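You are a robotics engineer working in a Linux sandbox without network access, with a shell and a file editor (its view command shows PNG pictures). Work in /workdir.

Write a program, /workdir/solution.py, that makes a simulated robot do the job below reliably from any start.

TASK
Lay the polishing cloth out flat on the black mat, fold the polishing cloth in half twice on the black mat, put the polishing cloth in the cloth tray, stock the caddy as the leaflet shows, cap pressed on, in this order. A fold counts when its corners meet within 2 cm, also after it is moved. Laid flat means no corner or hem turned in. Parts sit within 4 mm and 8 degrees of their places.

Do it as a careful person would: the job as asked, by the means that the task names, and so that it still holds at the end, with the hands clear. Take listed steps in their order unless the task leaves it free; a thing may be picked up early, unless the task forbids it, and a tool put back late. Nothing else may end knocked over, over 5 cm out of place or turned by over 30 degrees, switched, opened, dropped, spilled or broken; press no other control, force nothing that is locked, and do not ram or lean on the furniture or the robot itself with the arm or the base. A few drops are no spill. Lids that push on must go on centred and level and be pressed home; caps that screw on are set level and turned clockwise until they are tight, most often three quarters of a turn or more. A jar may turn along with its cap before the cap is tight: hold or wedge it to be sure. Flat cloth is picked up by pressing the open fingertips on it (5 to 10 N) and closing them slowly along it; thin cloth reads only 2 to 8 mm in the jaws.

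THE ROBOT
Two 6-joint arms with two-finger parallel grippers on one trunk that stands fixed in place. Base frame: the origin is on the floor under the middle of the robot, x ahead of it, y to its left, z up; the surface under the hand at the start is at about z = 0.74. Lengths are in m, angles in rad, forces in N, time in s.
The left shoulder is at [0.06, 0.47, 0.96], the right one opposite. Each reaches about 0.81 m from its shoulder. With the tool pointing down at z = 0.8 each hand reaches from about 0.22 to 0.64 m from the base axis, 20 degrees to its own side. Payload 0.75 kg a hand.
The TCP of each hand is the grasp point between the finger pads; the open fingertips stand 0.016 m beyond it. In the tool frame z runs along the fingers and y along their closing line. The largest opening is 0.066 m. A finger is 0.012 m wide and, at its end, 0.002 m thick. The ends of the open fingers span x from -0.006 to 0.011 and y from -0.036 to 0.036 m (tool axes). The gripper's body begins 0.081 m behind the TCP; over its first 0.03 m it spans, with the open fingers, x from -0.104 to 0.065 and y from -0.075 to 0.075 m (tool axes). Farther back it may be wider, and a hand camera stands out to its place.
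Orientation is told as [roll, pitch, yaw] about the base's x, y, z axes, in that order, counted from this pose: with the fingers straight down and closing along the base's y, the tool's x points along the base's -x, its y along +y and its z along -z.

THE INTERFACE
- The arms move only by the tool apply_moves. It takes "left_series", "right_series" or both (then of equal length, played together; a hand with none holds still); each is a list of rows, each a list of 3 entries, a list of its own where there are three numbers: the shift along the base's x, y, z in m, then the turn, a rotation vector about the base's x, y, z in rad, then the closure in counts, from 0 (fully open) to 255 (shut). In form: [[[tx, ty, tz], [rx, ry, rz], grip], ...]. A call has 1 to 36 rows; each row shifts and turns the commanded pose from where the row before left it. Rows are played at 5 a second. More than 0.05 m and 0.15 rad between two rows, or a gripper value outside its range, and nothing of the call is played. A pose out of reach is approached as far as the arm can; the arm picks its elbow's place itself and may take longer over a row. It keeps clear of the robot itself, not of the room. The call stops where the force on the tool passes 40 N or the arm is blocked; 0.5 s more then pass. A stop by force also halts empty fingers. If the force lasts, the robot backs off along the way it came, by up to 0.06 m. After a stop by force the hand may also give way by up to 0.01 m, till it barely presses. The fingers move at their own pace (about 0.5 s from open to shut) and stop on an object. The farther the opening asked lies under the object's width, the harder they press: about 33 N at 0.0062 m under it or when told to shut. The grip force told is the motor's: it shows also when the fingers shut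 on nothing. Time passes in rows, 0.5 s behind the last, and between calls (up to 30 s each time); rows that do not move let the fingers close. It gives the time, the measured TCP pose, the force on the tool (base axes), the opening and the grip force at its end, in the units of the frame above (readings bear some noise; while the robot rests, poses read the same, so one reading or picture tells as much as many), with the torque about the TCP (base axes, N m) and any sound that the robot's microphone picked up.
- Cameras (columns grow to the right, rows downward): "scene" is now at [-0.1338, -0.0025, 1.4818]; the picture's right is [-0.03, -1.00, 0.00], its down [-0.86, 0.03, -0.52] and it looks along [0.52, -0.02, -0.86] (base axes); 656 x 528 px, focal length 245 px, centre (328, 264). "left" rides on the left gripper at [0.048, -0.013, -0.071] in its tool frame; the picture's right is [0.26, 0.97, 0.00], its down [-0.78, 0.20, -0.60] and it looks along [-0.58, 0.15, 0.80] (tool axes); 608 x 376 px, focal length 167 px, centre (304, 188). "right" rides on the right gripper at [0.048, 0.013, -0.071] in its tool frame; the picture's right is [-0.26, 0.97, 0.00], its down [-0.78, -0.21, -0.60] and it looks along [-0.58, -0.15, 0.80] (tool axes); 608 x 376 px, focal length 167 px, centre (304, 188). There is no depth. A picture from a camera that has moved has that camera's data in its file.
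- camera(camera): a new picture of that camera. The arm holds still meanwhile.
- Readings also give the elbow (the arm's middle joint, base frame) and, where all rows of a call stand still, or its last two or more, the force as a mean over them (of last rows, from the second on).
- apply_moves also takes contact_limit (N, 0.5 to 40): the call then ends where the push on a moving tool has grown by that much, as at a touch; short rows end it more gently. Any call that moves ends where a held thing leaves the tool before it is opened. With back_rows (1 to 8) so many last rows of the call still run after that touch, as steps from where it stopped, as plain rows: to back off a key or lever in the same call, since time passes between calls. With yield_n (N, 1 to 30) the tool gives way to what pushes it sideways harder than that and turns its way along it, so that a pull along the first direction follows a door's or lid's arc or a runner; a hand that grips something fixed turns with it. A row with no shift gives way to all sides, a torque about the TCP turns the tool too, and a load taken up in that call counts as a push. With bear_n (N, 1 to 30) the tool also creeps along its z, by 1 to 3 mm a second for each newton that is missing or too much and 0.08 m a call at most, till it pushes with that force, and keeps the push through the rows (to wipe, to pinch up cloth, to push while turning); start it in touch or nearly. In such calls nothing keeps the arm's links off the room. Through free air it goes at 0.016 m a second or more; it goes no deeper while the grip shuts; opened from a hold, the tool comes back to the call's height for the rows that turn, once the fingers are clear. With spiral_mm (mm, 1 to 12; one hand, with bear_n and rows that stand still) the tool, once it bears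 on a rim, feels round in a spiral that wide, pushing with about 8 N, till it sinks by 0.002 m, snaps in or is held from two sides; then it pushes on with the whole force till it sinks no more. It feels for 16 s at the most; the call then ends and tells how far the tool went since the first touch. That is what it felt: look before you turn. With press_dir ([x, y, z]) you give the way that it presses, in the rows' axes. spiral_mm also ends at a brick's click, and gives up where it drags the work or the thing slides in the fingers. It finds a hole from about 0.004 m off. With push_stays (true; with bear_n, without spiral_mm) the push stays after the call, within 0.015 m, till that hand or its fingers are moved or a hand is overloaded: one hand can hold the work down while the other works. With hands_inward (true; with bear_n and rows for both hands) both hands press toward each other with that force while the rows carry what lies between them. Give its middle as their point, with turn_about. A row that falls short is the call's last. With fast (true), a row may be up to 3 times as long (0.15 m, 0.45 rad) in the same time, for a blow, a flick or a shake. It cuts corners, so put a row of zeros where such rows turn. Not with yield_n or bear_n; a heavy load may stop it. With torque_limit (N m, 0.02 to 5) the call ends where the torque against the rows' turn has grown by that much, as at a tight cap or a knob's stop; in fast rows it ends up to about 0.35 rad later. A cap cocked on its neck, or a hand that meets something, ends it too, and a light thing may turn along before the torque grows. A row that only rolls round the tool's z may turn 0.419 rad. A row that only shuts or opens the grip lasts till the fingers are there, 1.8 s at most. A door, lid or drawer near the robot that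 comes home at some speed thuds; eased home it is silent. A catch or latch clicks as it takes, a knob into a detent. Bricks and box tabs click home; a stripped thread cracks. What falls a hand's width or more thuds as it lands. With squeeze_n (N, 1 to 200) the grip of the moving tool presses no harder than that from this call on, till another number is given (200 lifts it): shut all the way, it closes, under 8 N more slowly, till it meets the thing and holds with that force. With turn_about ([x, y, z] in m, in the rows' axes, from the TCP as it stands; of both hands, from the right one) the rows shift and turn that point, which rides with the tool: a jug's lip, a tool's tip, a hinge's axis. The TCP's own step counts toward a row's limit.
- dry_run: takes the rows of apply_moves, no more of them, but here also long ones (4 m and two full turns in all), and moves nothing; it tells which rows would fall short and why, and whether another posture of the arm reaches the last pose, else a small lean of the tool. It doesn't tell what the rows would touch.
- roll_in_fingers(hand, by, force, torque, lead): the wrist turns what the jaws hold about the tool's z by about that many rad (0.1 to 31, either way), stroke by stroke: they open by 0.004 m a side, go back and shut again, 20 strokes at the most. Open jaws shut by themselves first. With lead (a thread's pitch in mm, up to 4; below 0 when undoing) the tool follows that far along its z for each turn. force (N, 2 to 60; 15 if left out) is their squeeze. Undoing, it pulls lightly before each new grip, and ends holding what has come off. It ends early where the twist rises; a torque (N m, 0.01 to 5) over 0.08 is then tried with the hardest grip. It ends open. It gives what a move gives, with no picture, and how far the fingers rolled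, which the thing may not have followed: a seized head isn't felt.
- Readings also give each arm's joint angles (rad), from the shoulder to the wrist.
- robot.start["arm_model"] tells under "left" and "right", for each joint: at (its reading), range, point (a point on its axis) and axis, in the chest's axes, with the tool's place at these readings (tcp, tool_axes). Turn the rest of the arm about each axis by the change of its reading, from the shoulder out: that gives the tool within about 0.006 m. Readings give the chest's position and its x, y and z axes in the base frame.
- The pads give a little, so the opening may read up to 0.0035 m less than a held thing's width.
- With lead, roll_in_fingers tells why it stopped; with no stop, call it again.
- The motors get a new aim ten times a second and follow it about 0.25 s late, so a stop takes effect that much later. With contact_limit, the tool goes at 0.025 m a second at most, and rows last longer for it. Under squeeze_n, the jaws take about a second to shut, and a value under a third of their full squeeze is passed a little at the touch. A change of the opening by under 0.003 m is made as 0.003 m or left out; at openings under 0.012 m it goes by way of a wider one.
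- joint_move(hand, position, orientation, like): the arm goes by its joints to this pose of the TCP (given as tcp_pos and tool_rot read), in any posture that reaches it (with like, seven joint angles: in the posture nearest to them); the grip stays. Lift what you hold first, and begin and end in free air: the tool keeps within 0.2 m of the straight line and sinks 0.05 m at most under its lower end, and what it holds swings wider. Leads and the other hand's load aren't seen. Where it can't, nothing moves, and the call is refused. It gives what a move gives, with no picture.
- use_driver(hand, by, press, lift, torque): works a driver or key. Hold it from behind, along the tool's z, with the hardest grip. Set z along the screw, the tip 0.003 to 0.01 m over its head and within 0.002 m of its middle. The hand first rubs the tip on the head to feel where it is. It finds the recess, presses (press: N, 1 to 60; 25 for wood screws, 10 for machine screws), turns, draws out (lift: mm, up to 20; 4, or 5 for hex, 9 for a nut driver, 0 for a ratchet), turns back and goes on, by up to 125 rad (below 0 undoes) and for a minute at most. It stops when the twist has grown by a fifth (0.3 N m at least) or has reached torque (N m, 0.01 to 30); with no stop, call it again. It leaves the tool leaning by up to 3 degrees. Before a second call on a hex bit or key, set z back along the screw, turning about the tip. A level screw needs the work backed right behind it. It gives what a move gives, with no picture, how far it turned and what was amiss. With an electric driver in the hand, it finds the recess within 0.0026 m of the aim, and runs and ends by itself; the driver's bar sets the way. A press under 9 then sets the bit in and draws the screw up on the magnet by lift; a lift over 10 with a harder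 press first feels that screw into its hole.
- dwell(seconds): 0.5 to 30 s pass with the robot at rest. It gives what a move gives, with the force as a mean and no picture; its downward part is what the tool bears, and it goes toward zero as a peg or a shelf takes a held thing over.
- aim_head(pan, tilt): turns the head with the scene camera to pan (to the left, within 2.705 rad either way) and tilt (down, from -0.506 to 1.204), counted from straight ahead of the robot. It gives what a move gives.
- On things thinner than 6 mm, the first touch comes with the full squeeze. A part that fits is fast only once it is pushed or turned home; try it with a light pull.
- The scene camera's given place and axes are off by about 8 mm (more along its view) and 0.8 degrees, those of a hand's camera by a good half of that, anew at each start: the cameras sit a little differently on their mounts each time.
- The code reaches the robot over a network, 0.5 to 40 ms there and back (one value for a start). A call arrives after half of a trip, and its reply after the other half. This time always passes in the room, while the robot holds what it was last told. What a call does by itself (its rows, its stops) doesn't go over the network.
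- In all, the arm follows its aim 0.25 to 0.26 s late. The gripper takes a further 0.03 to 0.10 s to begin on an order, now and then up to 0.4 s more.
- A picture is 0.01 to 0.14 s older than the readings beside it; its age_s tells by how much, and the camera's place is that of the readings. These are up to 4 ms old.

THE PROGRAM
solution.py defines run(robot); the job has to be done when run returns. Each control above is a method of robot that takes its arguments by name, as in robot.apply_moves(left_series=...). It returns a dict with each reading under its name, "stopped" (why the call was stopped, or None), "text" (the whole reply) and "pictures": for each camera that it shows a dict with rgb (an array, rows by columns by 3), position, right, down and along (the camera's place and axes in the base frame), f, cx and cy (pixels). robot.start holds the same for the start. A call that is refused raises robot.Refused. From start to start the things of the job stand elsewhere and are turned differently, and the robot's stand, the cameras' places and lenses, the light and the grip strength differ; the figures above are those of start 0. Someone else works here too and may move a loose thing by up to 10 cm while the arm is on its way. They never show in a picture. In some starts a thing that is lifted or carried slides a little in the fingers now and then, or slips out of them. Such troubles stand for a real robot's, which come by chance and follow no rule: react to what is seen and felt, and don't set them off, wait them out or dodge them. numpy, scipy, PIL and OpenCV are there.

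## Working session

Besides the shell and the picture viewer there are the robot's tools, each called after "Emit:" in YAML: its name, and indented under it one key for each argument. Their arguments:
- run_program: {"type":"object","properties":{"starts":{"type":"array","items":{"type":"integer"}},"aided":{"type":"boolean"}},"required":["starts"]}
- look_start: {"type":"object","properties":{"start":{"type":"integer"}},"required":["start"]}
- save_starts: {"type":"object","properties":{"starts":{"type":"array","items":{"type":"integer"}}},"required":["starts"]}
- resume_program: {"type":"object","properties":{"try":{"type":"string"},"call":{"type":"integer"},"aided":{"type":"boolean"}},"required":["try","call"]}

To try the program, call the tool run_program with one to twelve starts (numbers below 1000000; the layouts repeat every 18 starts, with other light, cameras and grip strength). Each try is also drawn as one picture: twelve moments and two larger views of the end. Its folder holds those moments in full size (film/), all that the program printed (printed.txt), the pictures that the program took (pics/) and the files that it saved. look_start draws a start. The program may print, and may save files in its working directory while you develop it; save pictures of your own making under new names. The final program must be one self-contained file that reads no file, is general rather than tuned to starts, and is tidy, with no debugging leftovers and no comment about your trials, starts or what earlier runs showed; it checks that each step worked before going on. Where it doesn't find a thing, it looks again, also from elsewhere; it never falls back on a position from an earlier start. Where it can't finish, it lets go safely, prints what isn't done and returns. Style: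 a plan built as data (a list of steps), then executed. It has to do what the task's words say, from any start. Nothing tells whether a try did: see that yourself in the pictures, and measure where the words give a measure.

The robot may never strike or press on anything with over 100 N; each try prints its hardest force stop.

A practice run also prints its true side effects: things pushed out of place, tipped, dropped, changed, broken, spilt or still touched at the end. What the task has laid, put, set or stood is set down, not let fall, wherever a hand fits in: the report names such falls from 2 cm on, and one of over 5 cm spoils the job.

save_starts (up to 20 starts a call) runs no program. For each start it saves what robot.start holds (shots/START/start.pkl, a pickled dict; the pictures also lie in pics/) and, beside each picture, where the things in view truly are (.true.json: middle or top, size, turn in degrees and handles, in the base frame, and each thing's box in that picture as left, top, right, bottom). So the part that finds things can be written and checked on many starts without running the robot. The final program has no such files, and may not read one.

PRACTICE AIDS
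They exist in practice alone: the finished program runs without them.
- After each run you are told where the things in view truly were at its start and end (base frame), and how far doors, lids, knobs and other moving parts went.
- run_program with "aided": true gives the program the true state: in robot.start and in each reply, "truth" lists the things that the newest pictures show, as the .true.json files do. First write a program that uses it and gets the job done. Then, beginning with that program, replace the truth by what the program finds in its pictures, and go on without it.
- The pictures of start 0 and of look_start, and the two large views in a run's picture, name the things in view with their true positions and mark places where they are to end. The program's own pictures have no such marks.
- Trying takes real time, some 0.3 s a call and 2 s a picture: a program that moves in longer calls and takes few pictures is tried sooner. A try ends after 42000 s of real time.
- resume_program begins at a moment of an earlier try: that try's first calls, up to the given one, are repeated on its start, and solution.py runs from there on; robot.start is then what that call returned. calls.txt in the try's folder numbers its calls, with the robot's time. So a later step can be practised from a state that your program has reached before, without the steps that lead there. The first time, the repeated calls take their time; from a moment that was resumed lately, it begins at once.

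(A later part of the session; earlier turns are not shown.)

```bash
cd /workdir && cat dev/src/00_base.py dev/src/10_arm.py
```

```text
"""Fold the polishing cloth, put it in its tray and stock the cleaning caddy."""
import itertools
from contextlib import suppress
from dataclasses import dataclass
from functools import partial
from operator import itemgetter
from typing import Callable

import cv2
import numpy as np
from scipy import ndimage
from scipy.optimize import least_squares
from scipy.spatial.transform import Rotation

TABLE = 0.74
MAT_TOP = TABLE + 0.002
MAT_SIDE = 0.42
UP = np.array([0.0, 0.0, 1.0])
HANDS = ("left", "right")
first_item = itemgetter(0)


class Failed(Exception):
    """A step that did not work."""


# ---------------------------------------------------------------- geometry

def rot_z(a):
    c, s = np.cos(a), np.sin(a)
    return np.array([[c, -s, 0.0], [s, c, 0.0], [0.0, 0.0, 1.0]])


def rot_y(a):
    c, s = np.cos(a), np.sin(a)
    return np.array([[c, 0.0, s], [0.0, 1.0, 0.0], [-s, 0.0, c]])


def turn(vector):
    return cv2.Rodrigues(np.asarray(vector, float))[0]


def turn_vector(matrix):
    return Rotation.from_matrix(matrix).as_rotvec()


def unit(v):
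    v = np.asarray(v, float)
    return v / max(np.linalg.norm(v), 1e-12)


def wrap(a):
    return (a + np.pi) % (2 * np.pi) - np.pi


def bearing(v):
    return np.arctan2(v[1], v[0])


def heading(a):
    return np.array([np.cos(a), np.sin(a), 0.0])


def quarters(yaw):
    """The four ways of a square turned by `yaw`: back, right, ahead, left."""
    return np.array([heading(yaw + k * np.pi / 2) for k in (2, 3, 0, 1)])


def at_height(p, z):
    return np.array([p[0], p[1], z])


def apart(a, b):
    """Level distance of two places."""
    return float(np.hypot(a[0] - b[0], a[1] - b[1]))


FINGERS_DOWN = np.diag([-1.0, 1.0, -1.0])


def tool_axes(yaw, lean=0.0):
    """Fingers closing level, across the way `yaw`, and leaning that way by `lean`."""
    return rot_z(yaw) @ rot_y(-lean) @ FINGERS_DOWN


# ---------------------------------------------------------------- arms

UPPER_ARM = np.array([0.05955, 0.0, 0.3])
FOREARM = 0.3
HAND_LENGTH = 0.1997
JOINT_LOW = np.array([-3.0, -1.75, 0.36, -3.0, -1.75, -2.98])
JOINT_HIGH = np.array([3.0, 1.19, 3.04, 3.0, 2.12, 2.98])
JOINT_PLAY = np.array([2.0, 8.5, 6.0, 1.0, 2.0, 3.5]) * 1e-3
JOINT_STIFFNESS = np.array([90.0, 205.0, 265.0, 45.0, 105.0, 20.0])
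ARM_ERROR_SPREAD = np.r_[[0.008] * 3, [0.006] * 2, 0.015, 0.008, 0.008, [0.04] * 3,
                         [0.006] * 3, [0.006] * 3]
NO_ERROR = np.zeros(len(ARM_ERROR_SPREAD))
OPENING = 0.066
FULL_SQUEEZE = 200.0
FINGERTIP = np.array([0.0035, 0.0, 0.016])
# The hand as balls in the tool's frame: x, y, z, radius. A finger's y counts from its pad.
FINGER_BALLS = np.array([[0.003, 0.001, 0.011, 0.005], [0.003, 0.004, -0.002, 0.007],
                         [0.002, 0.008, -0.020, 0.011], [0.0, 0.013, -0.042, 0.018],
                         [0.0, 0.016, -0.066, 0.022]])
HAND_BALLS = np.array([[0.0, 0.048, -0.100, 0.030], [0.0, -0.048, -0.100, 0.030],
                       [0.0, 0.0, -0.105, 0.038], [0.052, 0.0, -0.078, 0.022],
                       [-0.050, 0.0, -0.135, 0.030], [-0.095, 0.012, -0.125, 0.032],
                       [-0.095, -0.012, -0.125, 0.032], [0.0, 0.0, -0.150, 0.040]])


def read_axes(angles):
    return Rotation.from_euler("xyz", angles).as_matrix() @ FINGERS_DOWN


def picture_axes(picture):
    u, _, v = np.linalg.svd(np.stack([picture["right"], picture["down"], picture["along"]], 1))
    return u @ v


class Arm:
    """Kinematics of one arm. `error` holds the shoulder's shift and tilt, the joints'
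    offsets and the shift and turn of the camera's mount."""

    def __init__(self, name, start):
        self.name = name
        self.side = 1 if name == "left" else -1
        self.shoulder = np.add(start["chest position"], start["arm_model"][name]["point"][1])
        self.error = NO_ERROR
        self.lead = np.zeros(6)
        self.push = np.zeros(6)
        self.grip = 0
        self.read(start)
        picture = start["pictures"][name]
        place, axes = self.forward(self.joints, NO_ERROR)
        self.mount = axes.T @ (picture["position"] - place), axes.T @ picture_axes(picture)

    def read(self, reply):
        q, s = reply[self.name + "_joint angles"], -self.side
        self.joints = self.refine(np.array([s * q[0], q[1], q[3], s * q[4], q[5], s * q[6]]),
                                  reply[self.name + "_tcp_pos"],
                                  read_axes(reply[self.name + "_tool_rot"]))
        self.width = reply[self.name + "_width"]
        self.force = np.array(reply[self.name + "_contact_force"])

    def refine(self, joints, place, axes):
        """Coarse joint readings, sharpened by the pose read with them."""
        def miss(q):
            p, r = self.forward(q, NO_ERROR)
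            return np.r_[p - place, 0.2 * turn_vector(r @ axes.T)]
        now = miss(joints)
        slope = np.stack([(miss(joints + d) - now) / 1e-5 for d in 1e-5 * np.eye(6)], 1)
        return joints - np.linalg.solve(slope.T @ slope + 1e-3 * np.eye(6), slope.T @ now)

    def chain(self, joints, error=None):
        """Elbow, wrist and the tool's axes."""
        e = self.error if error is None else error
        q = joints + e[5:11]
        waist = turn([e[3], e[4], 0.0]) @ rot_z(q[0])
        elbow = self.shoulder + e[:3] + waist @ rot_y(q[1]) @ UPPER_ARM
        forearm = waist @ rot_y(q[1] + q[2])
        axes = forearm @ rot_z(q[3]) @ rot_y(q[4]) @ rot_z(q[5])
        return elbow, elbow + FOREARM * forearm[:, 2], axes

    def forward(self, joints, error=None):
        _, wrist, axes = self.chain(joints, error)
        return wrist + HAND_LENGTH * axes[:, 2], axes

    def camera_pose(self, joints, error=None):
        e = self.error if error is None else error
        place, axes = self.forward(joints, e)
        return place + axes @ (self.mount[0] + e[11:14]), axes @ turn(e[14:17]) @ self.mount[1]

    def inverse(self, place, axes, near=None):
        """Joint readings for a true pose, the wrist unrolled or else nearest to `near`."""
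        e = self.error
        base = turn([e[3], e[4], 0.0])
        wrist = base.T @ (place - HAND_LENGTH * axes[:, 2] - self.shoulder - e[:3])
        upper, span = np.linalg.norm(UPPER_ARM), np.linalg.norm(wrist)
        cosine = (span ** 2 - upper ** 2 - FOREARM ** 2) / (2 * upper * FOREARM)
        if abs(cosine) >= 1:
            return None
        bend, crook = np.arccos(cosine), np.arctan2(UPPER_ARM[0], UPPER_ARM[2])
        waist = bearing(wrist)
        lift = (np.arctan2(np.hypot(wrist[0], wrist[1]), wrist[2]) - crook
                - np.arctan2(FOREARM * np.sin(bend), upper + FOREARM * cosine))
        m = (base @ rot_z(waist) @ rot_y(lift + bend + crook)).T @ axes
        roll, pitch = np.arctan2(m[1, 2], m[0, 2]), np.arccos(np.clip(m[2, 2], -1, 1))
        options = []
        for r, p in ((roll, pitch), (wrap(roll + np.pi), -pitch)):
            rest = (rot_z(r) @ rot_y(p)).T @ m
            options.append(np.array([waist, lift, bend + crook, r, p, bearing(rest[:, 0])]) - e[5:11])
        best = min(options, key=lambda q: abs(q[3] - (0.0 if near is None else near[3])))
        return best if (best > JOINT_LOW).all() and (best < JOINT_HIGH).all() else None

    @property
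    def pose(self):
        return self.forward(self.joints)

    @property
    def place(self):
        return self.pose[0]

    @property
    def tip(self):
        place, axes = self.pose
        return place + axes @ FINGERTIP

    def give(self, force, offset):
        """How far the soft joints give when the tool's point `offset` pushes with `force`."""
        poses = [self.forward(self.joints + d) for d in np.r_[np.zeros((1, 6)), 1e-5 * np.eye(6)]]
        points = np.array([place + axes @ offset for place, axes in poses])
        return (points[1:] - points[0]) @ force / 1e-5 / JOINT_STIFFNESS

    def balls(self, joints, width):
        """Middles and radii of balls that fill the fingers, the hand and the forearm."""
        elbow, wrist, axes = self.chain(joints)
        finger = FINGER_BALLS + [0.0, width / 2, 0.0, 0.0]
        hand = np.r_[finger, finger * [1, -1, 1, 1], HAND_BALLS]
        middles = wrist + (hand[:, :3] + [0.0, 0.0, HAND_LENGTH]) @ axes.T
        return np.r_[middles, np.linspace(wrist, elbow, 6)], np.r_[hand[:, 3], [0.05] * 6]

    def outward(self, place):
        return bearing(np.asarray(place)[:2] - self.shoulder[:2])

    def strain(self, pose):
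        """Grows as a pose nears full stretch, a straight wrist or a joint's end."""
        q = self.inverse(*pose)
        if q is None or q[2] < 0.42:
            return np.inf
        return (4 * max(0.0, 0.75 - q[2]) + 4 * max(0.0, 0.4 - q[4]) + 0.2 * abs(q[3])
                + max(0.0, abs(q[5]) - 2.2))

    def within_reach(self, point, axes, offset=FINGERTIP):
        """The pose with the tool's point `offset` at `point`, leaning outward if it has to."""
        hinge = np.cross(heading(self.outward(point)), UP)
        for elbow, lean in itertools.product((0.55, 0.4), np.arange(0.0, 1.0, 0.03)):
            leaning = turn(lean * hinge) @ axes
            joints = self.inverse(point - leaning @ offset, leaning)
            if joints is not None and joints[2] > elbow:
                return point - leaning @ offset, leaning
        raise Failed(f"a place is out of the {self.name} arm's reach")


def flipped(joints):
    """The same pose with the wrist rolled half round and bent the other way."""
    return np.r_[joints[:3], wrap(joints[3] + np.pi), -joints[4], wrap(joints[5] + np.pi)]


def gap_between(a, b):
    """The least gap of two sets of balls."""
    return float((np.linalg.norm(a[0][:, None] - b[0], axis=2) - a[1][:, None] - b[1]).min())


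def closure(width):
    return int(round(np.clip(255 * (1 - width / OPENING), 0, 255)))


def blend(a, b, share):
    return a[0] + share * (b[0] - a[0]), turn(share * turn_vector(b[1] @ a[1].T)) @ a[1]


def steps_between(a, b, pace):
    """Rows needed from one pose to the next at `pace` metres a row."""
    spin = np.linalg.norm(turn_vector(b[1] @ a[1].T))
    return max(np.linalg.norm(b[0] - a[0]) / pace, spin / min(0.11, 6 * pace))


class Rig:
    """The robot, moved in true poses."""

    def __init__(self, robot):
        self.robot = robot
        self.arms = {name: Arm(name, robot.start) for name in HANDS}
        self.left, self.right = self.arms["left"], self.arms["right"]
        self.scene_error = np.zeros(6)
        self.snaps = 0

    def call(self, control, **arguments):
        try:
            reply = getattr(self.robot, control)(**arguments)
        except self.robot.Refused as refusal:
            raise Failed(f"the robot refused a move ({refusal})") from None
        self.snaps += "snap" in reply["text"].partition("heard:")[2].partition("\n")[0]
        for arm in self.arms.values():
            arm.read(reply)
            if reply["stopped"]:
                arm.push, arm.lead = np.zeros(6), np.zeros(6)
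        return reply

    def rows(self, arm, path):
        """Rows along a joint path, led by the joints' friction."""
        rows, before = [], arm.joints
        aim = arm.forward(before + arm.lead, NO_ERROR)
        for joints in path:
            arm.lead = np.clip(arm.lead + 8 * (joints - before), -JOINT_PLAY, JOINT_PLAY)
            place, axes = arm.forward(joints + arm.lead, NO_ERROR)
            shift, spin = place - aim[0], turn_vector(axes @ aim[1].T)
            share = min(1.0, 0.0495 / (np.linalg.norm(shift) + 1e-9),
                        0.148 / (np.linalg.norm(spin) + 1e-9))
            rows.append([(share * shift).tolist(), (share * spin).tolist(), arm.grip])
            aim, before = (aim[0] + share * shift, turn(share * spin) @ aim[1]), joints
        return rows

    def play(self, paths, **options):
        """Runs joint paths of equal length; tells why they were stopped, if they were."""
        series = {arm.name + "_series": self.rows(arm, path) for arm, path in paths.items()}
        for first in range(0, len(next(iter(series.values()))), 36):
            part = {name: rows[first:first + 36] for name, rows in series.items()}
            stopped = self.call("apply_moves", **part, **options)["stopped"]
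            if stopped:
                return stopped
        return None

    def follow(self, routes, pace=0.025, **options):
        """Straight lines through each arm's poses, the arms keeping in step."""
        poses = {arm: [arm.pose] + list(route) for arm, route in routes.items()}
        paths = {arm: [arm.joints] for arm in routes}
        for leg in range(len(next(iter(routes.values())))):
            count = max(steps_between(p[leg], p[leg + 1], pace) for p in poses.values())
            count = max(1, int(np.ceil(count - 0.05)))
            for (arm, p), k in itertools.product(poses.items(), range(1, count + 1)):
                joints = arm.inverse(*blend(p[leg], p[leg + 1], k / count), near=paths[arm][-1])
                if joints is None and k == count:
                    raise Failed(f"a place is out of the {arm.name} arm's reach")
                paths[arm].append(paths[arm][-1] if joints is None else joints)
        return self.play({arm: path[1:] for arm, path in paths.items()}, **options)

    def settle(self, goals, within=0.001, tries=4):
        """Corrects what the soft joints have left undone."""
        for _ in range(tries):
            off = {arm: [goal] for arm, goal in goals.items()
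                   if steps_between(arm.pose, goal, within) > 1}
            if not off or self.follow(off):
                break

    def swing(self, goals, pace=0.04):
        """Goes by the joints, through free air."""
        ends = {arm: arm.inverse(*goal) for arm, goal in goals.items()}
        if any(end is None for end in ends.values()):
            raise Failed("a place is out of reach")
        plain = {arm: end for arm, end in ends.items() if min(arm.joints[4], end[4]) > 0.12}
        count = 1
        for arm, end in plain.items():
            poses = [arm.forward(q) for q in np.linspace(arm.joints, end, 9)]
            longest = max(steps_between(a, b, pace) for a, b in zip(poses, poses[1:]))
            count = max(count, int(np.ceil(8 * longest)))
        if plain and self.play({arm: np.linspace(arm.joints, end, count + 1)[1:] for arm, end in plain.items()}):
            raise Failed("a hand was stopped on its way")
        for arm, end in ends.items():
            if arm not in plain or np.abs(arm.joints - end).max() > 0.3:
                self.take_posture(arm, end)

    def take_posture(self, arm, joints):
        """Lets the robot find its own way to a posture; where it finds none, again from a little higher."""
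        if joints is None:
            raise Failed(f"a place is out of the {arm.name} arm's reach")
        place, axes = arm.forward(joints, NO_ERROR)
        q, s, before = joints.tolist(), -arm.side, arm.joints
        for _ in range(4):
            with suppress(Failed):
                self.call("joint_move", hand=arm.name, position=place.tolist(),
                          orientation=Rotation.from_matrix(axes @ FINGERS_DOWN).as_euler("xyz").tolist(),
                          like=[s * q[0], q[1], 0.0, q[2], s * q[3], q[4], s * q[5]])
                break
            self.nudge({arm: 0.015 * UP})
        else:
            raise Failed(f"the {arm.name} arm found no way")
        arm.lead = JOINT_PLAY * np.sign(joints - before)
        if np.linalg.norm(arm.place - arm.forward(joints)[0]) > 0.04:
            raise Failed(f"the {arm.name} arm did not arrive")

    def stand(self, closures, **options):
        """Rows that only work the fingers."""
        series = {}
        for arm, values in closures.items():
            series[arm.name + "_series"] = [[[0, 0, 0], [0, 0, 0], int(v)] for v in values]
            arm.grip = int(values[-1])
        return self.call("apply_moves", **series, **options)

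    def bear(self, forces, offset=FINGERTIP):
        """Aims the joints so far beyond where they are that the tools push straight, without drift."""
        series = {}
        for arm, force in forces.items():
            push = arm.give(force, offset)
            old, new = (arm.forward(arm.joints + q, NO_ERROR) for q in (arm.push, push))
            count = int(np.ceil(steps_between(old, new, 0.006))) + 1
            row = [((new[0] - old[0]) / count).tolist(), (turn_vector(new[1] @ old[1].T) / count).tolist(), arm.grip]
            series[arm], arm.push = [row] * count, push
        length = max(map(len, series.values())) + 2
        return self.call("apply_moves", **{
            arm.name + "_series": rows + [[[0, 0, 0], [0, 0, 0], arm.grip]] * (length - len(rows))
            for arm, rows in series.items()})["stopped"]

    def press(self, arms, force, offset=FINGERTIP):
        """Comes down from just above a surface till each tool bears on it with about `force`."""
        asked = dict.fromkeys(arms, 0.0)
        missing = dict.fromkeys(arms, force + 2.0)
        for _ in range(6):
            asked = {arm: asked[arm] + missing[arm] for arm in missing}
            if self.bear({arm: -value * UP for arm, value in asked.items()}, offset):
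                raise Failed("a hand struck something")
            missing = {arm: force - arm.force[2] for arm in asked if abs(force - arm.force[2]) > 0.2 * force}
            if not missing:
                break

    def ease(self, arms):
        self.bear({arm: np.zeros(3) for arm in arms})

    def nudge(self, shifts, closures=None, rows=2):
        """Shifts the commanded poses, whatever the hands touch, while the fingers go to `closures`."""
        series = {}
        for arm, shift in shifts.items():
            last = arm.grip if closures is None else closures
            grips, arm.grip = np.linspace(arm.grip, last, rows + 1)[1:], last
            series[arm.name + "_series"] = [[(shift / rows).tolist(), [0, 0, 0], int(g)] for g in grips]
        return self.call("apply_moves", **series)["stopped"]

    def open_to(self, arms, width):
        self.stand({arm: [closure(width)] * 2 for arm in arms})

    def look(self, arm=None):
        """A picture from a hand's camera, or else from the head's."""
        name = arm.name if arm else "scene"
        picture = self.robot.camera(camera=name)["pictures"][name]
        return View(self, arm, picture)
```

```bash
cd /workdir && cat dev/src/25_survey.py dev/src/30_see.py && cat dev/dbg.py dev/xh.py dev/xc.py dev/x45.py dev/x69.py
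```

```text
# ---------------------------------------------------------------- the job's state

CLEAR_HEIGHT = TABLE + 0.15
# For the left hand, mirrored for the right: x, y, z, yaw from outward, lean, spin.
SURVEY_POSES = (
    (0.36, 0.16, 0.98, -0.1, -0.25, 0.0),
    (0.33, 0.15, 0.93, -0.2, 0.35, 1.0),
    (0.44, 0.13, 0.93, 0.5, 0.10, 2.1),
    (0.53, 0.17, 0.95, -0.7, 0.30, 0.6),
    (0.55, 0.30, 0.94, 0.1, 0.00, -0.9),
    (0.47, 0.20, 0.92, -0.1, 0.45, -2.1),
    (0.38, 0.33, 0.95, -0.8, 0.20, -0.3),
    (0.30, 0.22, 0.96, 0.6, 0.15, -0.7),
)


class Job:
    """The rig and what is known of the room and the things."""

    def __init__(self, robot):
        self.rig = Rig(robot)
        self.room = self.tray = self.caddy = self.caddy_home = self.leaflet = None
        self.parts, self.stocked = {}, []
        self.cap_pressed = False
        self.fold_heading = 0.0

    def rest_pose(self, arm):
        return np.array([0.2, arm.side * 0.44, 1.03]), tool_axes(-arm.side * 0.2)

    def off_wall(self, pose):
        """The pose, moved so far from the side wall that the hand can turn."""
        return np.maximum(pose[0], [-np.inf, self.room.right + 0.17, -np.inf]) if self.room else pose[0], pose[1]

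    def lift(self, *arms):
        """Takes the fingertips straight up, above all that stands on the table, and away from the wall."""
        low = [arm for arm in arms if arm.tip[2] < CLEAR_HEIGHT - 0.018]
        if not low:
            return
        try:
            high = {arm: arm.within_reach(at_height(arm.tip, CLEAR_HEIGHT), arm.pose[1]) for arm in low}
            self.rig.follow({arm: [pose, self.off_wall(pose)] for arm, pose in high.items()}, 0.035)
        except Failed:
            self.rig.nudge({arm: (CLEAR_HEIGHT - arm.tip[2]) * UP for arm in low}, rows=6)

    def approach(self, arm, pose):
        """Brings an empty hand over the table, and straight down to a pose."""
        above = arm.within_reach(at_height(pose[0], max(pose[0][2], CLEAR_HEIGHT + 0.01)), pose[1], np.zeros(3))
        self.park(*(other for other in self.rig.arms.values() if other is not arm))
        self.lift(arm)
        self.rig.swing({arm: self.off_wall(above)})
        if self.rig.follow({arm: [above, pose]}):
            raise Failed("a hand struck something")

    def look_from(self, arm, pose):
        self.approach(arm, pose)
        self.rig.call("dwell", seconds=0.5)
        return self.rig.look(arm)

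    def park(self, *arms):
        """Takes the hands out of the head's view of the table."""
        arms = arms or self.rig.arms.values()
        away = [arm for arm in arms if np.linalg.norm(arm.place - self.rest_pose(arm)[0]) > 0.04]
        if away:
            self.lift(*away)
            self.rig.swing({arm: self.rest_pose(arm) for arm in away})

    def overview(self):
        self.park()
        return self.rig.look()

    def seek(self, find):
        """Looks for a thing with the head and, where the head does not see it, with the hands."""
        for view in itertools.chain([self.overview()], lookout_views(self)):
            with suppress(Failed):
                return find(view, self.room)
        return find(self.overview(), self.room)

    def find_tray(self, view):
        """Looks for the tray; where the cloth hides its outline, it is where it was last seen."""
        try:
            self.tray = find_tray(view, self.room)
        except Failed:
            self.tray = self.tray or self.seek(find_tray)
        return self.tray


def survey(job):
    """Calibrates cameras and arms on the edges of the mat and the table."""
    rig = job.rig
    rig.call("aim_head", pan=0.0, tilt=0.95)
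    scene = job.overview()
    room = rough_room(scene)
    room, _ = adjust(rig, room, [scene], [table_outline(scene)], (10, 6, 4))
    taken = {arm: [] for arm in rig.arms.values()}
    for x, y, z, yaw, lean, spin in SURVEY_POSES:
        goals = {}
        for arm in taken:
            place = np.array([x, arm.side * y, z])
            axes = tool_axes(arm.outward(place) + arm.side * yaw, lean) @ rot_z(arm.side * spin)
            goals[arm] = place, axes
        rig.swing(goals)
        rig.call("dwell", seconds=0.5)
        for arm, views in taken.items():
            views.append(rig.look(arm))
    views, outlines = [scene], [table_outline(scene)]
    for own in taken.values():
        hidden = finger_shadow(own)
        views += own
        outlines += [table_outline(view, hidden) for view in own]
    job.room, shares = adjust(rig, room, views, outlines, (30, 25, 20, 14, 10, 6, 4, 3, 2, 2, 1.5))
    if min(shares.values()) < 0.25:
        raise Failed("the pictures of the mat and the table do not agree")


# ---------------------------------------------------------------- seeing the things

TRAY_SIDE = 0.22
TRAY_FLOOR = TABLE + 0.004
TRAY_RIM = TABLE + 0.024


class Plan:
    """A picture redrawn as seen from above, on one level."""

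    def __init__(self, view, z, low, high, step=0.001):
        self.low, self.step, self.z = np.asarray(low, float)[:2], step, z
        xs, ys = (np.arange(low[k], high[k], step) for k in (0, 1))
        self.places = np.dstack(np.meshgrid(xs, ys, [z], indexing="ij"))
        pixels = view.pixels(self.places).astype(np.float32)
        seen = view.shows(pixels) & ((self.places - view.place) @ view.axes[:, 2] > 0.01)
        self.rgb, self.balanced = (cv2.remap(image, pixels, None, cv2.INTER_CUBIC).astype(np.float32) * seen[..., None]
                                   for image in (view.rgb, view.balanced))

    def outline(self, mask):
        contours, _ = cv2.findContours(mask.astype(np.uint8), cv2.RETR_EXTERNAL, cv2.CHAIN_APPROX_NONE)
        contour = max(contours, key=cv2.contourArea)[:, 0, ::-1]
        return np.c_[self.low + self.step * contour, np.full(len(contour), self.z)]

    def at(self, image, points):
        cells = (np.asarray(points)[..., :2] - self.low) / self.step
        return ndimage.map_coordinates(image.astype(np.float32), np.moveaxis(cells, -1, 0), order=1)


def table_plan(view, room, z, step=0.001):
    return Plan(view, z, (room.near - 0.01, room.right), (room.far - 0.12, room.left + 0.08), step)


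def blobs(mask, least):
    """The mask's connected parts of at least `least` pixels, largest first."""
    count, labels, stats, _ = cv2.connectedComponentsWithStats(mask.astype(np.uint8))
    order = sorted(range(1, count), key=lambda k: -stats[k, 4])
    return [labels == k for k in order if stats[k, 4] >= least]


def is_yellow(c):
    r, g, b = c[..., 0], c[..., 1], c[..., 2]
    return (g > 0.64 * r) & (g < 1.08 * r) & (b < 0.47 * g) & (r > 40)


def is_yellowish(c):
    """Tells the cloth from the mat also in shadow, and where it shines at a low angle."""
    r, g, b = c[..., 0], c[..., 1], c[..., 2]
    return (b < 0.7 * g - 7) & (g < 1.08 * r)


def is_pale(c):
    r, g, b = c[..., 0], c[..., 1], c[..., 2]
    return (b > 0.52 * r) & (b < 0.97 * r) & (g > 0.76 * r) & (g < 1.16 * r) & (r > 85)


def box_around(points):
    """The least rectangle round level points: middle, yaw of its first side, and sides."""
    (x, y), sides, angle = cv2.minAreaRect((points[:, :2] * 1000).astype(np.float32))
    return np.array([x / 1000, y / 1000, points[0, 2]]), np.radians(angle), np.array(sides) / 1000


@dataclass
class Tip:
    """A corner of the cloth's outline, the ways of its two edges, and how unlike a hem's corner it is."""
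    place: np.ndarray
    ways: list
    doubt: float


class Cloth:
    """The cloth's outline from above. Its corners run near left, near right, far right, far left;
    each lags behind a corner of the box round the outline, and a hem runs from it to the next."""

    def __init__(self, view, room, z=MAT_TOP + 0.001):
        self.plan = plan = table_plan(view, room, z)
        parts = blobs(is_yellow(plan.rgb), 4000)
        if not parts:
            raise Failed("the cloth is not in view")
        tint = np.minimum(plan.rgb[..., 0], plan.rgb[..., 1]) - plan.rgb[..., 2]
        rim = cv2.dilate(parts[0].astype(np.uint8), np.ones((5, 5))) > 0
        core = cv2.erode(parts[0].astype(np.uint8), np.ones((7, 7))) > 0
        self.mask = ndimage.binary_fill_holes(blobs(core | rim & (tint > 0.48 * np.median(tint[parts[0]])), 1)[0])
        self.outline = plan.outline(self.mask)
        self.area = self.mask.sum() * plan.step ** 2
        self.middle = plan.places[self.mask].mean(0)
        self.centre, yaw, sides = box_around(self.outline)
        quarter = int(np.round(yaw / (np.pi / 2)))
        self.yaw, self.sides = yaw - quarter * np.pi / 2, np.roll(sides, quarter)
        self.ahead, self.leftward = heading(self.yaw), heading(self.yaw + np.pi / 2)
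        normals = quarters(self.yaw) * np.tile(self.sides, 2)[:, None] / 2
        box = self.centre + normals + np.roll(normals, 1, 0)
        self.depth = ndimage.distance_transform_edt(self.mask) * plan.step
        if self.area < min(OPEN_AREA, 0.85 * sides.prod()):
            self.yaw = room.mat_yaw
        diagonals = quarters(self.yaw) + np.roll(quarters(self.yaw), 1, 0)
        self.corners = np.array([self.outline[np.argmax(self.outline @ d)] + 0.001 * d for d in diagonals])
        self.hems = np.linalg.norm(np.roll(self.corners, -1, 0) - self.corners, axis=1)
        self.lags = np.linalg.norm(box - self.corners, axis=1)

    @property
    def is_flat(self):
        """All four corners are out, and no hem is turned in."""
        edges = np.roll(self.corners, -1, 0) - self.corners
        inside = np.abs(np.cross(self.outline[:, None] - self.corners, edges)[..., 2] / self.hems).min(1)
        square = [tip.place for tip in self.tips() if tip.doubt < 1.6]
        return (self.hems.min() > 0.285 and self.area > 0.086 and inside.max() < 0.016
                and all(any(apart(corner, place) < 0.01 for place in square) for corner in self.corners))

    def tips(self):
        """Points of the outline that look like a corner of the hem."""
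        smooth = ndimage.gaussian_filter1d(self.outline, 1.5, axis=0, mode="wrap")
        run = np.r_[0.0, np.cumsum(np.linalg.norm(np.diff(smooth, axis=0), axis=1))]
        ring = np.stack([np.interp(np.arange(0.0, run[-1], 0.001), run, c) for c in smooth.T], 1)
        back, on = np.roll(ring, 24, 0) - ring, np.roll(ring, -24, 0) - ring
        sense = np.sign(np.cross(ring, np.roll(ring, -1, 0))[:, 2].sum())
        angles = np.arctan2(sense * np.cross(on, back)[:, 2], (on * back).sum(1)) % (2 * np.pi)
        tips = []
        for k in np.nonzero((angles == ndimage.minimum_filter1d(angles, 41, mode="wrap")) & (angles < 2.25))[0]:
            legs = [ring[(k + side * np.arange(7, 38)) % len(ring)] for side in (-1, 1)]
            ways = [unit(leg[-8:].mean(0) - leg[:8].mean(0)) for leg in legs]
            bent = sum(np.std(np.cross(leg, way)[:, 2]) for leg, way in zip(legs, ways))
            doubt = abs(np.arccos(np.clip(ways[0] @ ways[1], -1, 1)) - np.pi / 2) / 0.35 + bent / 0.002
            tips.append(Tip(ring[k] - 0.002 * unit(ways[0] + ways[1]), ways, doubt))
        return tips

    def free_mat(self, room, beyond=0.0):
        """For each place of the plan, how far it is from the mat's edge and from other things."""
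        plan = self.plan
        inside = room.mat_margin(plan.places) > 0
        bare = inside & ~ndimage.binary_dilation(self.mask, iterations=5)
        bright = plan.rgb.max(-1)
        things = ndimage.binary_opening(bare & (bright > 1.9 * np.percentile(bright[bare], 30)), iterations=3)
        things |= ndimage.binary_opening(~inside & ~self.mask & is_pale(plan.balanced), iterations=3)
        return ndimage.distance_transform_edt((room.mat_margin(plan.places) > -beyond) & ~things) * plan.step

    def rim(self, start, way):
        """Where a line from a point in the cloth leaves it."""
        line = start + np.arange(0.0, 0.45, 0.001)[:, None] * way
        return line[np.nonzero(self.plan.at(self.mask, line) > 0.5)[0].max(initial=0)]


def find_tray(view, room):
    """The tray's middle on its floor, and its yaw."""
    plan = Plan(view, TRAY_RIM, (room.near - 0.01, room.right + 0.01), (0.7, room.mat[1]), 0.002)
    white = ndimage.binary_fill_holes(ndimage.binary_closing(is_pale(plan.balanced), iterations=2))
    for part in blobs(cv2.morphologyEx(white.astype(np.uint8), cv2.MORPH_OPEN, np.ones((21, 21))), 8000):
        middle, yaw, sides = box_around(plan.outline(part))
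        if np.abs(sides - TRAY_SIDE).max() < 0.03:
            return at_height(middle, TRAY_FLOOR), (yaw + np.pi / 4) % (np.pi / 2) - np.pi / 4
    raise Failed("the tray is not in view")
import pickle, time, os
np.set_printoptions(precision=4, suppress=True, linewidth=170)
TRUTH = {}
NCALL = [0]
def note_truth(r):
    for t in r.get('truth') or []:
        TRUTH[t['name'] + ('*' if 'top' in t else '')] = t
class Spy:
    def __init__(self, robot):
        self.robot, self.start, self.Refused = robot, robot.start, robot.Refused
        note_truth(robot.start)
    def __getattr__(self, name):
        def f(**kw):
            r = getattr(self.robot, name)(**kw)
            NCALL[0] += 1
            note_truth(r)
            if 'left_tcp_pos' in r: open('poses.txt', 'a').write('%d %s %s L %s %s R %s %s\n' % (NCALL[0], name, [k for k in kw], mm(r['left_tcp_pos']), np.round(r['left_contact_force']), mm(r['right_tcp_pos']), np.round(r['right_contact_force'])))
            for l in r.get('text', '').splitlines():
                if ('sound' in l or 'heard' in l or 'click' in l) and 'snap' not in l: print('   [call %d %s]' % (NCALL[0], l[:80]))
            if r.get('stopped') and 'left the tool' not in r['stopped']: print('   [call %d stopped: %s]' % (NCALL[0], str(r['stopped'])[:150]))
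            return r
        return f
def mine(job, p):
    m = TRUTH['black mat*']['top']
    return job.room.mat + (np.asarray(p) - m) @ rot_z(job.room.mat_yaw).T
def cloth_truth(job, tag=''):
    t = TRUTH['polishing cloth']
    c = mine(job, t['own_corners'])
    print(tag, 'call', NCALL[0], 'open', t['lies_open'], 'top', t['top_z'], 'corners', np.round(c, 3).tolist(), 'clock %.0f' % (time.time() - T0))
    return c
def save_state(job):
    r = job.rig
    d = {k: v for k, v in vars(job).items() if k not in ('rig', 'room')}
    pickle.dump((job.room.numbers, r.scene_error, {h: (a.error, a.mount, a.lead, a.grip) for h, a in r.arms.items()}, TRUTH, NCALL[0]), open('state%d.pkl' % NCALL[0], 'wb'))
def load_state(robot, path):
    room, se, arms, tr, NCALL[0] = pickle.load(open(path, 'rb'))
    TRUTH.update(tr)
    rb = Spy(robot)
    st = dict(pickle.load(open('/workdir/shots/0/start.pkl', 'rb')))
    real = rb.start
    rb.start = st
    job = Job(rb)
    job.room, job.rig.scene_error = Room(room), se
    for h, a in job.rig.arms.items():
        a.error, a.mount, a.lead, a.grip = arms[h]
        if 'left_width' in real: a.read(real)
    job.rig.call('dwell', seconds=0.5)
    return job
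T0 = time.time()
def run(robot):
    import traceback
    try: main(robot)
    except Exception as e:
        print('ERR', repr(e), [f'{f.name}:{f.lineno}' for f in traceback.extract_tb(e.__traceback__)][1:])
def mm(v): return (np.asarray(v) * 1e3).round().astype(int).tolist()
def note(*a): print(' ', *a)
PEEK = [False]
def peek(rig):
    if PEEK[0]:
        rig.look(); print('   corners', [mm(np.array(c) - [0, 0, .742]) for c in TRUTH['polishing cloth']['own_corners']])
def variant():
    for i in range(100):
        try:
            os.close(os.open('/workdir/v/lock%d' % i, os.O_CREAT | os.O_EXCL)); return i
        except FileExistsError: pass

JOB = [None]; ORDER = [None]; STAGE = ['']; RES = []; LINE = []; PICS = []; PROBES = ['lifted', 'spine', 'held', 'picked']; STOP = [True]; TIMES = [0]
X, Y = np.eye(3)[:2]
SHORT = {'lay the cloth out flat': 'flat', 'fold the cloth in half': 'f1', 'turn the halved cloth': 'turn', 'fold the cloth in half again': 'f2', 'put the cloth in the tray': 'tray'}
def say(*a): LINE.append(' '.join(map(str, a)))
def note(*a): say(*a)
def report(job, cl, on_mat):
    TIMES[0] += 1
    if on_mat: say('FN'[not cl.is_flat] + ','.join('%d' % (h - 300) for h in mm(cl.hems)))
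def record(**k): RES.append(k); pickle.dump(RES, open('res.pkl', 'wb'))
def truth(job=None): return mine(JOB[0], TRUTH['polishing cloth']['own_corners'])[ORDER[0] or [0, 1, 2, 3]]
def set_order():
    """nl, nr, fr, fl of the flat cloth"""
    ORDER[0] = None; c = truth(); m = c.mean(0)
    ORDER[0] = [int(np.argmax((c - m) @ d)) for d in ([-1, 1, 0], [-1, -1, 0], [1, -1, 0], [1, 1, 0])]; TRUTH['order'] = ORDER[0]
def gaps(tag):
    c = truth()
    if tag[:2] in ('f1', 'tu'): say('%s %d,%d' % (tag, *mm([apart(c[3], c[0]), apart(c[2], c[1])])))
    else:
        c = c[[1, 2, 3, 0]]; d = c - c[0]
        say('%s x %d %d %d y %d %d %d W%d' % (tag, *mm(d[1:, 0]), *mm(d[1:, 1]), mm(max(np.linalg.norm(a - b) for a in c for b in c))))
def probe(rig, tag, extra=None):
    L, R = rig.left, rig.right
    if tag in PROBES or tag in PICS: rig.look()
    record(stage=STAGE[0], tag=tag, c=truth(), L=L.tip, R=R.tip, w=(L.width, R.width), extra=extra, call=NCALL[0])
    if tag in PICS: rig.look(L); rig.look(R)
    if tag == 'lifted': say('s%.1f' % extra[0])
    if tag == 'front': say('t%.0f/%.0f' % (extra[0] * 1e3, extra[1] * 1e3))
    if tag == 'ruck': c = extra[0]; say('r%d/%d' % tuple(mm([apart(c[1], c[2]), apart(c[0], c[3])])))
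    if tag == 'felt': say('dz%.1f' % (extra * 1e3))
    if tag == 'picked': say('w%.1f' % (R.width * 1e3))
def stage_end(job, step, trouble=None):
    name = SHORT.get(step.name); STAGE[0] = {'flat': 'f1', 'f1': 'turn', 'turn': 'f2', 'f2': 'tray'}.get(name, STAGE[0])
    if trouble:
        say('FAIL@%d' % NCALL[0])
        if STOP[0] and name in ('turn', 'f2', 'tray') or name == 'f1' and 'meet' in str(trouble) and STOP[0]: clear_hands(job); job.rig.look(); gaps(name); record(stage=name, tag='end', c=truth(), call=NCALL[0]); raise SystemError
        return
    if name or step.name == 'measure the table':
        job.overview()
        if name == 'flat': set_order(); say('flat%d' % TIMES[0])
        elif name and name != 'f1': gaps('%s@%d' % (name, NCALL[0]))
        record(stage=name, tag='end', c=truth(), call=NCALL[0]); save_state(job)
def resume(robot, path):
    job = JOB[0] = load_state(robot, '/workdir/runs/' + path); ORDER[0] = TRUTH.get('order'); return job
def true_at(job, name): return mine(job, TRUTH[name]['centre'])
def probe_caddy(*a): pass
def probe_seat(job, view, seat, seen):
    if TRUTH.get(BLOWER.name, {}).get('tilt', 0) > 2: say('BT%d@%s' % (TRUTH[BLOWER.name]['tilt'], seat.kind.name[-4:]))
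def probe_cap(*a): pass
def probe_seen(*a): pass
def probe_held(*a): pass
def seated(job):
    job.overview(); c = TRUTH['cleaning caddy']; cd = Caddy(at_height(c['centre'], c['foot_top_z'][0]), np.radians(c['yaw']))
    say('END', *['%s%s' % (k.name[-4:], mm(np.array(TRUTH[k.name]['centre']) - cd.seat(k).at(k.height / 2))) + (' t%d' % TRUTH[k.name]['tilt']) * (TRUTH[k.name]['tilt'] > 3) for k in KINDS if k.name in TRUTH])
def auto_resume(robot, pattern):
    """the saved state whose tray and cloth are where they are now"""
    import glob
    now = {t['name']: t for t in robot.camera(camera='scene')['truth'] if 'top' not in t}
    def miss(f):
        tr = pickle.load(open(f, 'rb'))[3]
        return np.abs(np.array(tr['polishing cloth']['own_corners']) - now['polishing cloth']['own_corners']).sum() + 100 * np.abs(np.array(tr['cloth tray']['centre']) - now['cloth tray']['centre']).sum()
    f = min(glob.glob('/workdir/runs/' + pattern + '/state*.pkl'), key=miss)
    job = resume(robot, f[len('/workdir/runs/'):]); NCALL[0] += 1; return job
VARS = [{}]
def main(robot):
    V = variant() % len(VARS); globals().update(VARS[V]); say('V%d' % V); STOP[0] = True
    try:
        job = JOB[0] = Job(Spy(robot)); undone = execute(job, PLAN); clear_hands(job); seated(job); say(undone)
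    except SystemError: pass
    finally: print(' | '.join(LINE))
# stocking only; each tall part is tipped out of the jaws once
RNG = [None]; DROPS = {}
_bring = bring
def bring(job, move, finish):
    kind = move.part.kind
    DROPS[kind.name] = DROPS.get(kind.name, int(RNG[0].integers(1, 3))) - 1
    if DROPS[kind.name] or kind is CAP: return _bring(job, move, finish)
    rig, arm = job.rig, move.arm
    held = pick(job, move)
    if held is None: DROPS[kind.name] = 1; return False
    haul(rig, arm, [(arm.place + 0.02 * UP, arm.pose[1])], 0.015)
    for _ in range(10):
        try: rig.follow({arm: [(arm.place - 0.012 * UP, turn(0.6 * heading(RNG[0].uniform(0, 6.3))) @ arm.pose[1])]}); break
        except Failed: pass
    rig.open_to([arm], OPENING); let_go(rig, arm); rig.call('dwell', seconds=2.0); job.overview()
    t = TRUTH[kind.name]; say('DROP', kind.name[-4:], mm(t['centre'][:2]), t['tilt'], '@%d' % NCALL[0])
    raise Failed('x')
def main(robot):
    V = variant(); RNG[0] = np.random.default_rng(V + SEED); say('V%d' % V)
    try:
        job = JOB[0] = Job(Spy(robot)); undone = execute(job, PLAN[:1] + PLAN[9:]); clear_hands(job); seated(job); say(undone)
    finally: print(' | '.join(l for l in LINE if not l.startswith(('BT', 'SPIRAL'))))
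SEED = 0
```

```bash
cd /workdir && for d in runs/181*; do echo "$d: $(cat $d/printed.txt | tr '\n' ' ' | cut -c1-900)"; done; cat dev/x66.py; cat dev/r48.py
```

```text
runs/181_start760: V3 | F-4,-4,-2,3 | F-5,-3,-7,5 | F-6,0,-7,5 | flat6 | turn@190 4,4 | t-3/6 | f2@306 x 5 -6 -3 y 2 34 25 W35 | tray@344 x -1 -31 -33 y 3 2 -6 W34 | strip [142, 325] | N-10,-4,-22,-81 | SHAKE | N-15,-3,-6,-11 | N-12,-2,-7,-5 | F-4,-1,-7,-5 | F-8,-1,-9,-8 | flat16 | turn@586 9,6 | t1/11 | f2@701 x 6 2 8 y 3 1 -14 W19 | tray@733 x -3 -2 7 y 6 5 1 W14 
runs/181_start762: V1 | F0,-3,0,-2 | F-2,-6,-6,4 | F-2,-6,-4,2 | flat6 | turn@151 5,4 | t-3/7 | f2@268 x 4 -15 -10 y 2 18 17 W25 | tray@303 x -1 -22 -28 y 3 -16 -17 W34 | platform 2 | strip [178, 305] | N-25,-3,-8,-11 | F-11,-1,-5,-8 | N-15,-2,-4,-3 | F-13,-3,-4,-6 | flat10 | turn@454 6,7 | t0/7 | f2@566 x 6 9 16 y 4 0 -12 W22 | tray@600 x -4 0 4 y 4 10 4 W12 | platform 2 
runs/181_start764: V5 | F0,3,-6,6 | flat4 | turn@125 4,3 | t-4/7 | f2@236 x 4 31 31 y -1 -19 -27 W41 | tray@271 x 0 17 17 y 3 27 23 W32 | platform 2 | strip [156, 344] | SHAKE | SHAKE | SHAKE | the cloth does not lie flat 
runs/181_start765: V2 | F1,0,-1,4 | flat5 | turn@180 4,1 | t-1/6 | f2@301 x 2 12 19 y 2 -21 -27 W34 | tray@335 x -1 24 21 y 3 9 7 W26 | platform 2 | strip [129, 355] | N34,-166,-17,-1 | N38,-163,-21,4 | N32,-161,-24,4 | SHAKE | N-9,-6,-17,-9 | N-9,-16,-14,-7 | N-14,-5,-16,-10 | N-8,-11,-12,-3 | N-9,-9,-11,-4 | SHAKE | N-21,-12,-10,-8 | N-8,-7,-17,-4 | F-10,-8,-9,-3 | N-15,-8,-12,-2 | F-9,-4,-8,2 | flat22 
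runs/181_start766: V11 | F1,-6,-4,5 | F-2,-2,-2,2 | F0,-2,-4,1 | flat6 | turn@159 6,4 | t-1/8 | f2@265 x 3 15 18 y 1 -15 -16 W24 | tray@301 x 1 22 13 y 2 8 8 W24 | strip [179, 336] | N-2,-73,-4,-6 | N-1,-70,2,-6 | SHAKE | N-7,-3,-8,-6 | F-8,0,-8,-4 | F-9,0,-10,-5 | F-7,-1,-10,-3 | flat16 | turn@539 8,6 | t-6/7 | f2@648 x -4 -13 5 y 4 0 -3 W19 | tray@682 x -4 -4 -3 y -2 -14 -4 W15 
runs/181_start767: Laying the cloth out again: the hands cannot take two corners. V9 | F2,6,-4,3 | flat5 | turn@146 3,3 | t-3/7 | f2@254 x 0 -5 -2 y 3 4 6 W8 | tray@293 x -2 -1 -3 y 2 -4 -4 W7 | platform 2 | strip [133, 325] | SHAKE | SHAKE | the cloth does not lie flat 
runs/181_start768: V8 | F-1,-5,2,-2 | F-6,-2,0,0 | F-7,-2,0,1 | flat7 | turn@177 6,6 | t-5/7 | f2@292 x 6 13 18 y 0 3 -1 W19 | tray@326 x 1 -1 -4 y 4 12 12 W14 | platform 2 | strip [166, 339] | SHAKE | N-4,-5,-16,1 | N-6,-5,-11,0 | N-4,-2,-13,2 | SHAKE | N-28,-6,-17,-3 | F-8,-3,-12,4 | F-6,-7,-9,-3 | F-5,-9,-9,-6 | flat27 
runs/181_start769: V0 | F0,-4,-4,7 | F-1,0,-5,6 | flat5 | turn@162 3,4 | t-1/7 | f2@271 x 2 -21 -14 y 3 11 7 W24 | tray@307 x -1 -13 -22 y 1 -17 -20 W30 | strip [173, 356] | N-21,-2,-7,-3 | F-6,2,-7,-4 | F-11,-2,-9,2 | flat9 | turn@462 6,4 | t-1/7 | f2@580 x 4 -7 3 y 2 -1 -6 W12 | tray@615 x 0 1 -3 y 2 -12 -13 W18 
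runs/181_start770: Laying the cloth out again: the hands cannot take two corners. V6 | F-2,3,-4,6 | flat4 | turn@153 4,5 | t3/8 | f2@265 x 3 -11 -10 y 2 -8 -9 W17 | tray@304 x 0 7 -1 y 1 -15 -19 W20 | platform 2 | strip [168, 209] | the hands cannot take two corners | N-142,-97,-182,-161 | N-123,-174,-101,-196 | SHAKE | N-125,-173,-101,-194 | SHAKE | N-109,-26,4,-150 | SHAKE | the cloth does not lie flat 
runs/181_start771: V10 | F1,0,4,-2 | F1,3,-1,0 | flat5 | turn@146 6,7 | t-1/8 | f2@254 x 6 -5 3 y 2 2 -1 W11 | tray@288 x -2 -3 -10 y 5 -10 -14 W21 | strip [158, 299] | N-12,-4,-6,-12 | F-7,1,-3,-2 | F-2,-4,-1,-1 | flat10 | turn@448 6,4 | t-7/7 | f2@555 x 3 1 0 y 0 1 5 W8 | tray@590 x 0 2 -8 y 1 -3 -3 W10 
runs/181_start772: Laying the cloth out again: the hands cannot take two corners. V7 | F1,-2,-3,0 | F0,-2,-4,-2 | F-5,0,-1,-1 | flat6 | turn@155 6,5 | t1/8 | f2@266 x 5 -18 -20 y 1 2 4 W25 | tray@304 x 0 -3 -7 y 4 -20 -24 W29 | platform 2 | strip [157, 191] | the hands cannot take two corners | SHAKE | SHAKE | N-85,-38,-76,-31 | N-62,-34,-73,-28 | N-40,-29,-72,-28 | SHAKE | N-24,-46,-53,-41 | N-13,-40,-67,-36 | the cloth does not lie flat 
runs/181_start775: V4 | F2,5,-3,3 | flat4 | turn@124 4,4 | t1/8 | f2@230 x 3 22 19 y 3 0 -3 W22 | tray@264 x -3 4 3 y 3 20 17 W20 | strip [190, 284] | the hands cannot take two corners | SHAKE | SHAKE | the cloth does not lie flat 
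def inspect(job, tag):
    rig = job.rig; L = rig.left
    cloth = Cloth(job.overview(), job.room, MAT_TOP + 0.006); c = at_height(cloth.corners[3], MAT_TOP)
    for k, (d, yaw, lean) in enumerate((([0.0, -0.01, 0.035], -1.57, 0.5), ([0.0, -0.03, 0.04], -2.3, 0.0), ([0.0, 0.02, 0.03], -1.7, 0.95))):
        try:
            L.grip = 0
            pose = L.within_reach(c + d, tool_axes(yaw, lean))
            if k: rig.follow({L: [pose]}); rig.call('dwell', seconds=0.5); v = rig.look(L)
            else: v = job.look_from(L, pose)
            keep('%s%d' % (tag, k), v)
        except Failed as e: say('no view', k)
def keep(tag, v):
    pickle.dump(dict(rgb=v.rgb, place=v.place, axes=v.axes, f=v.f, centre=v.centre, c=truth(), L=JOB[0].rig.left.pose, R=JOB[0].rig.right.pose), open('view_%s.pkl' % tag, 'wb'))
_probe = probe
def probe(rig, tag, extra=None):
    _probe(rig, tag, extra)
    if tag in KEEP:
        for n, a in (('S', None), ('L', rig.left), ('R', rig.right)): keep(tag + n, rig.look(a))
KEEP = ['spine', 'held', 'pinned', 'smooth', 'free', 'ironed']
_stage_end = stage_end
def stage_end(job, step, trouble=None):
    if SHORT.get(step.name) == 'f2': inspect(job, 'f2_')
    _stage_end(job, step, trouble)
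VARS = [{}]
def main(robot):
    V = variant() % len(VARS); globals().update(VARS[V]); say('V%d' % V); PROBES.extend(KEEP); STOP[0] = True
    try:
        job = JOB[0] = Job(Spy(robot)); undone = execute(job, PLAN[:8]); say(undone)
    except SystemError: pass
    finally: print(' | '.join(LINE))
from so import *
def load(f):
    d=pickle.load(open(f,'rb')); v=View.__new__(View)
    v.rgb,v.place,v.axes,v.f,v.centre=d['rgb'],d['place'],d['axes'],d['f'],d['centre']; v.balanced=v.rgb
    return v,d
def rect(v,d,step=0.0005,lo=-0.055,hi=0.02):
    g=np.arange(lo,hi,step); a=heading(d['way']); b=np.cross(UP,a)
    o=at_height(d['corner'],TRAY_FLOOR+0.005)
    return colours_at(v.rgb,v.pixels(o+g[:,None,None]*a+g[:,None]*b)),g,o,a,b
def tr(v,d,o,a,b):
    p=np.array([v.on_level(v.pixels(c),o[2]) for c in d['c']])-o
    return np.c_[p@a,p@b]
if __name__=='__main__':
    ims=[]
    for f in sorted(glob.glob('/workdir/runs/181*/view_[ab]%s.pkl'%sys.argv[1])):
        v,d=load(f); im,g,o,a,b=rect(v,d,0.075/240); im=np.ascontiguousarray(im[:240,:240,::-1]).astype(np.uint8)
        for k,q in zip('4123',tr(v,d,o,a,b)): cv2.circle(im,tuple(int(x) for x in (q[::-1]-g[0])/(g[1]-g[0])),2,{'4':(0,0,255),'3':(255,0,255),'2':(255,0,0),'1':(0,160,0)}[k],-1)
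        cv2.putText(im,f[-15:-12]+f[-6:-4]+' W%d'%(1e3*max(np.linalg.norm(p-q) for p in d['c'] for q in d['c'])),(3,14),0,.5,(0,0,0),1); ims.append(im)
    while len(ims)%5: ims.append(ims[0]*0)
    cv2.imwrite('/workdir/v/a.png',np.vstack([np.hstack(ims[i:i+5]) for i in range(0,len(ims),5)]))
```

```bash
cd /workdir/dev && python3 r49.py '16[78]*' 'f2_0' 0.0045 && cp ../v/a.png ../v/b.png && python3 r49.py '181*' '[ab]0' 0.0045
```

```text
(no output)
```

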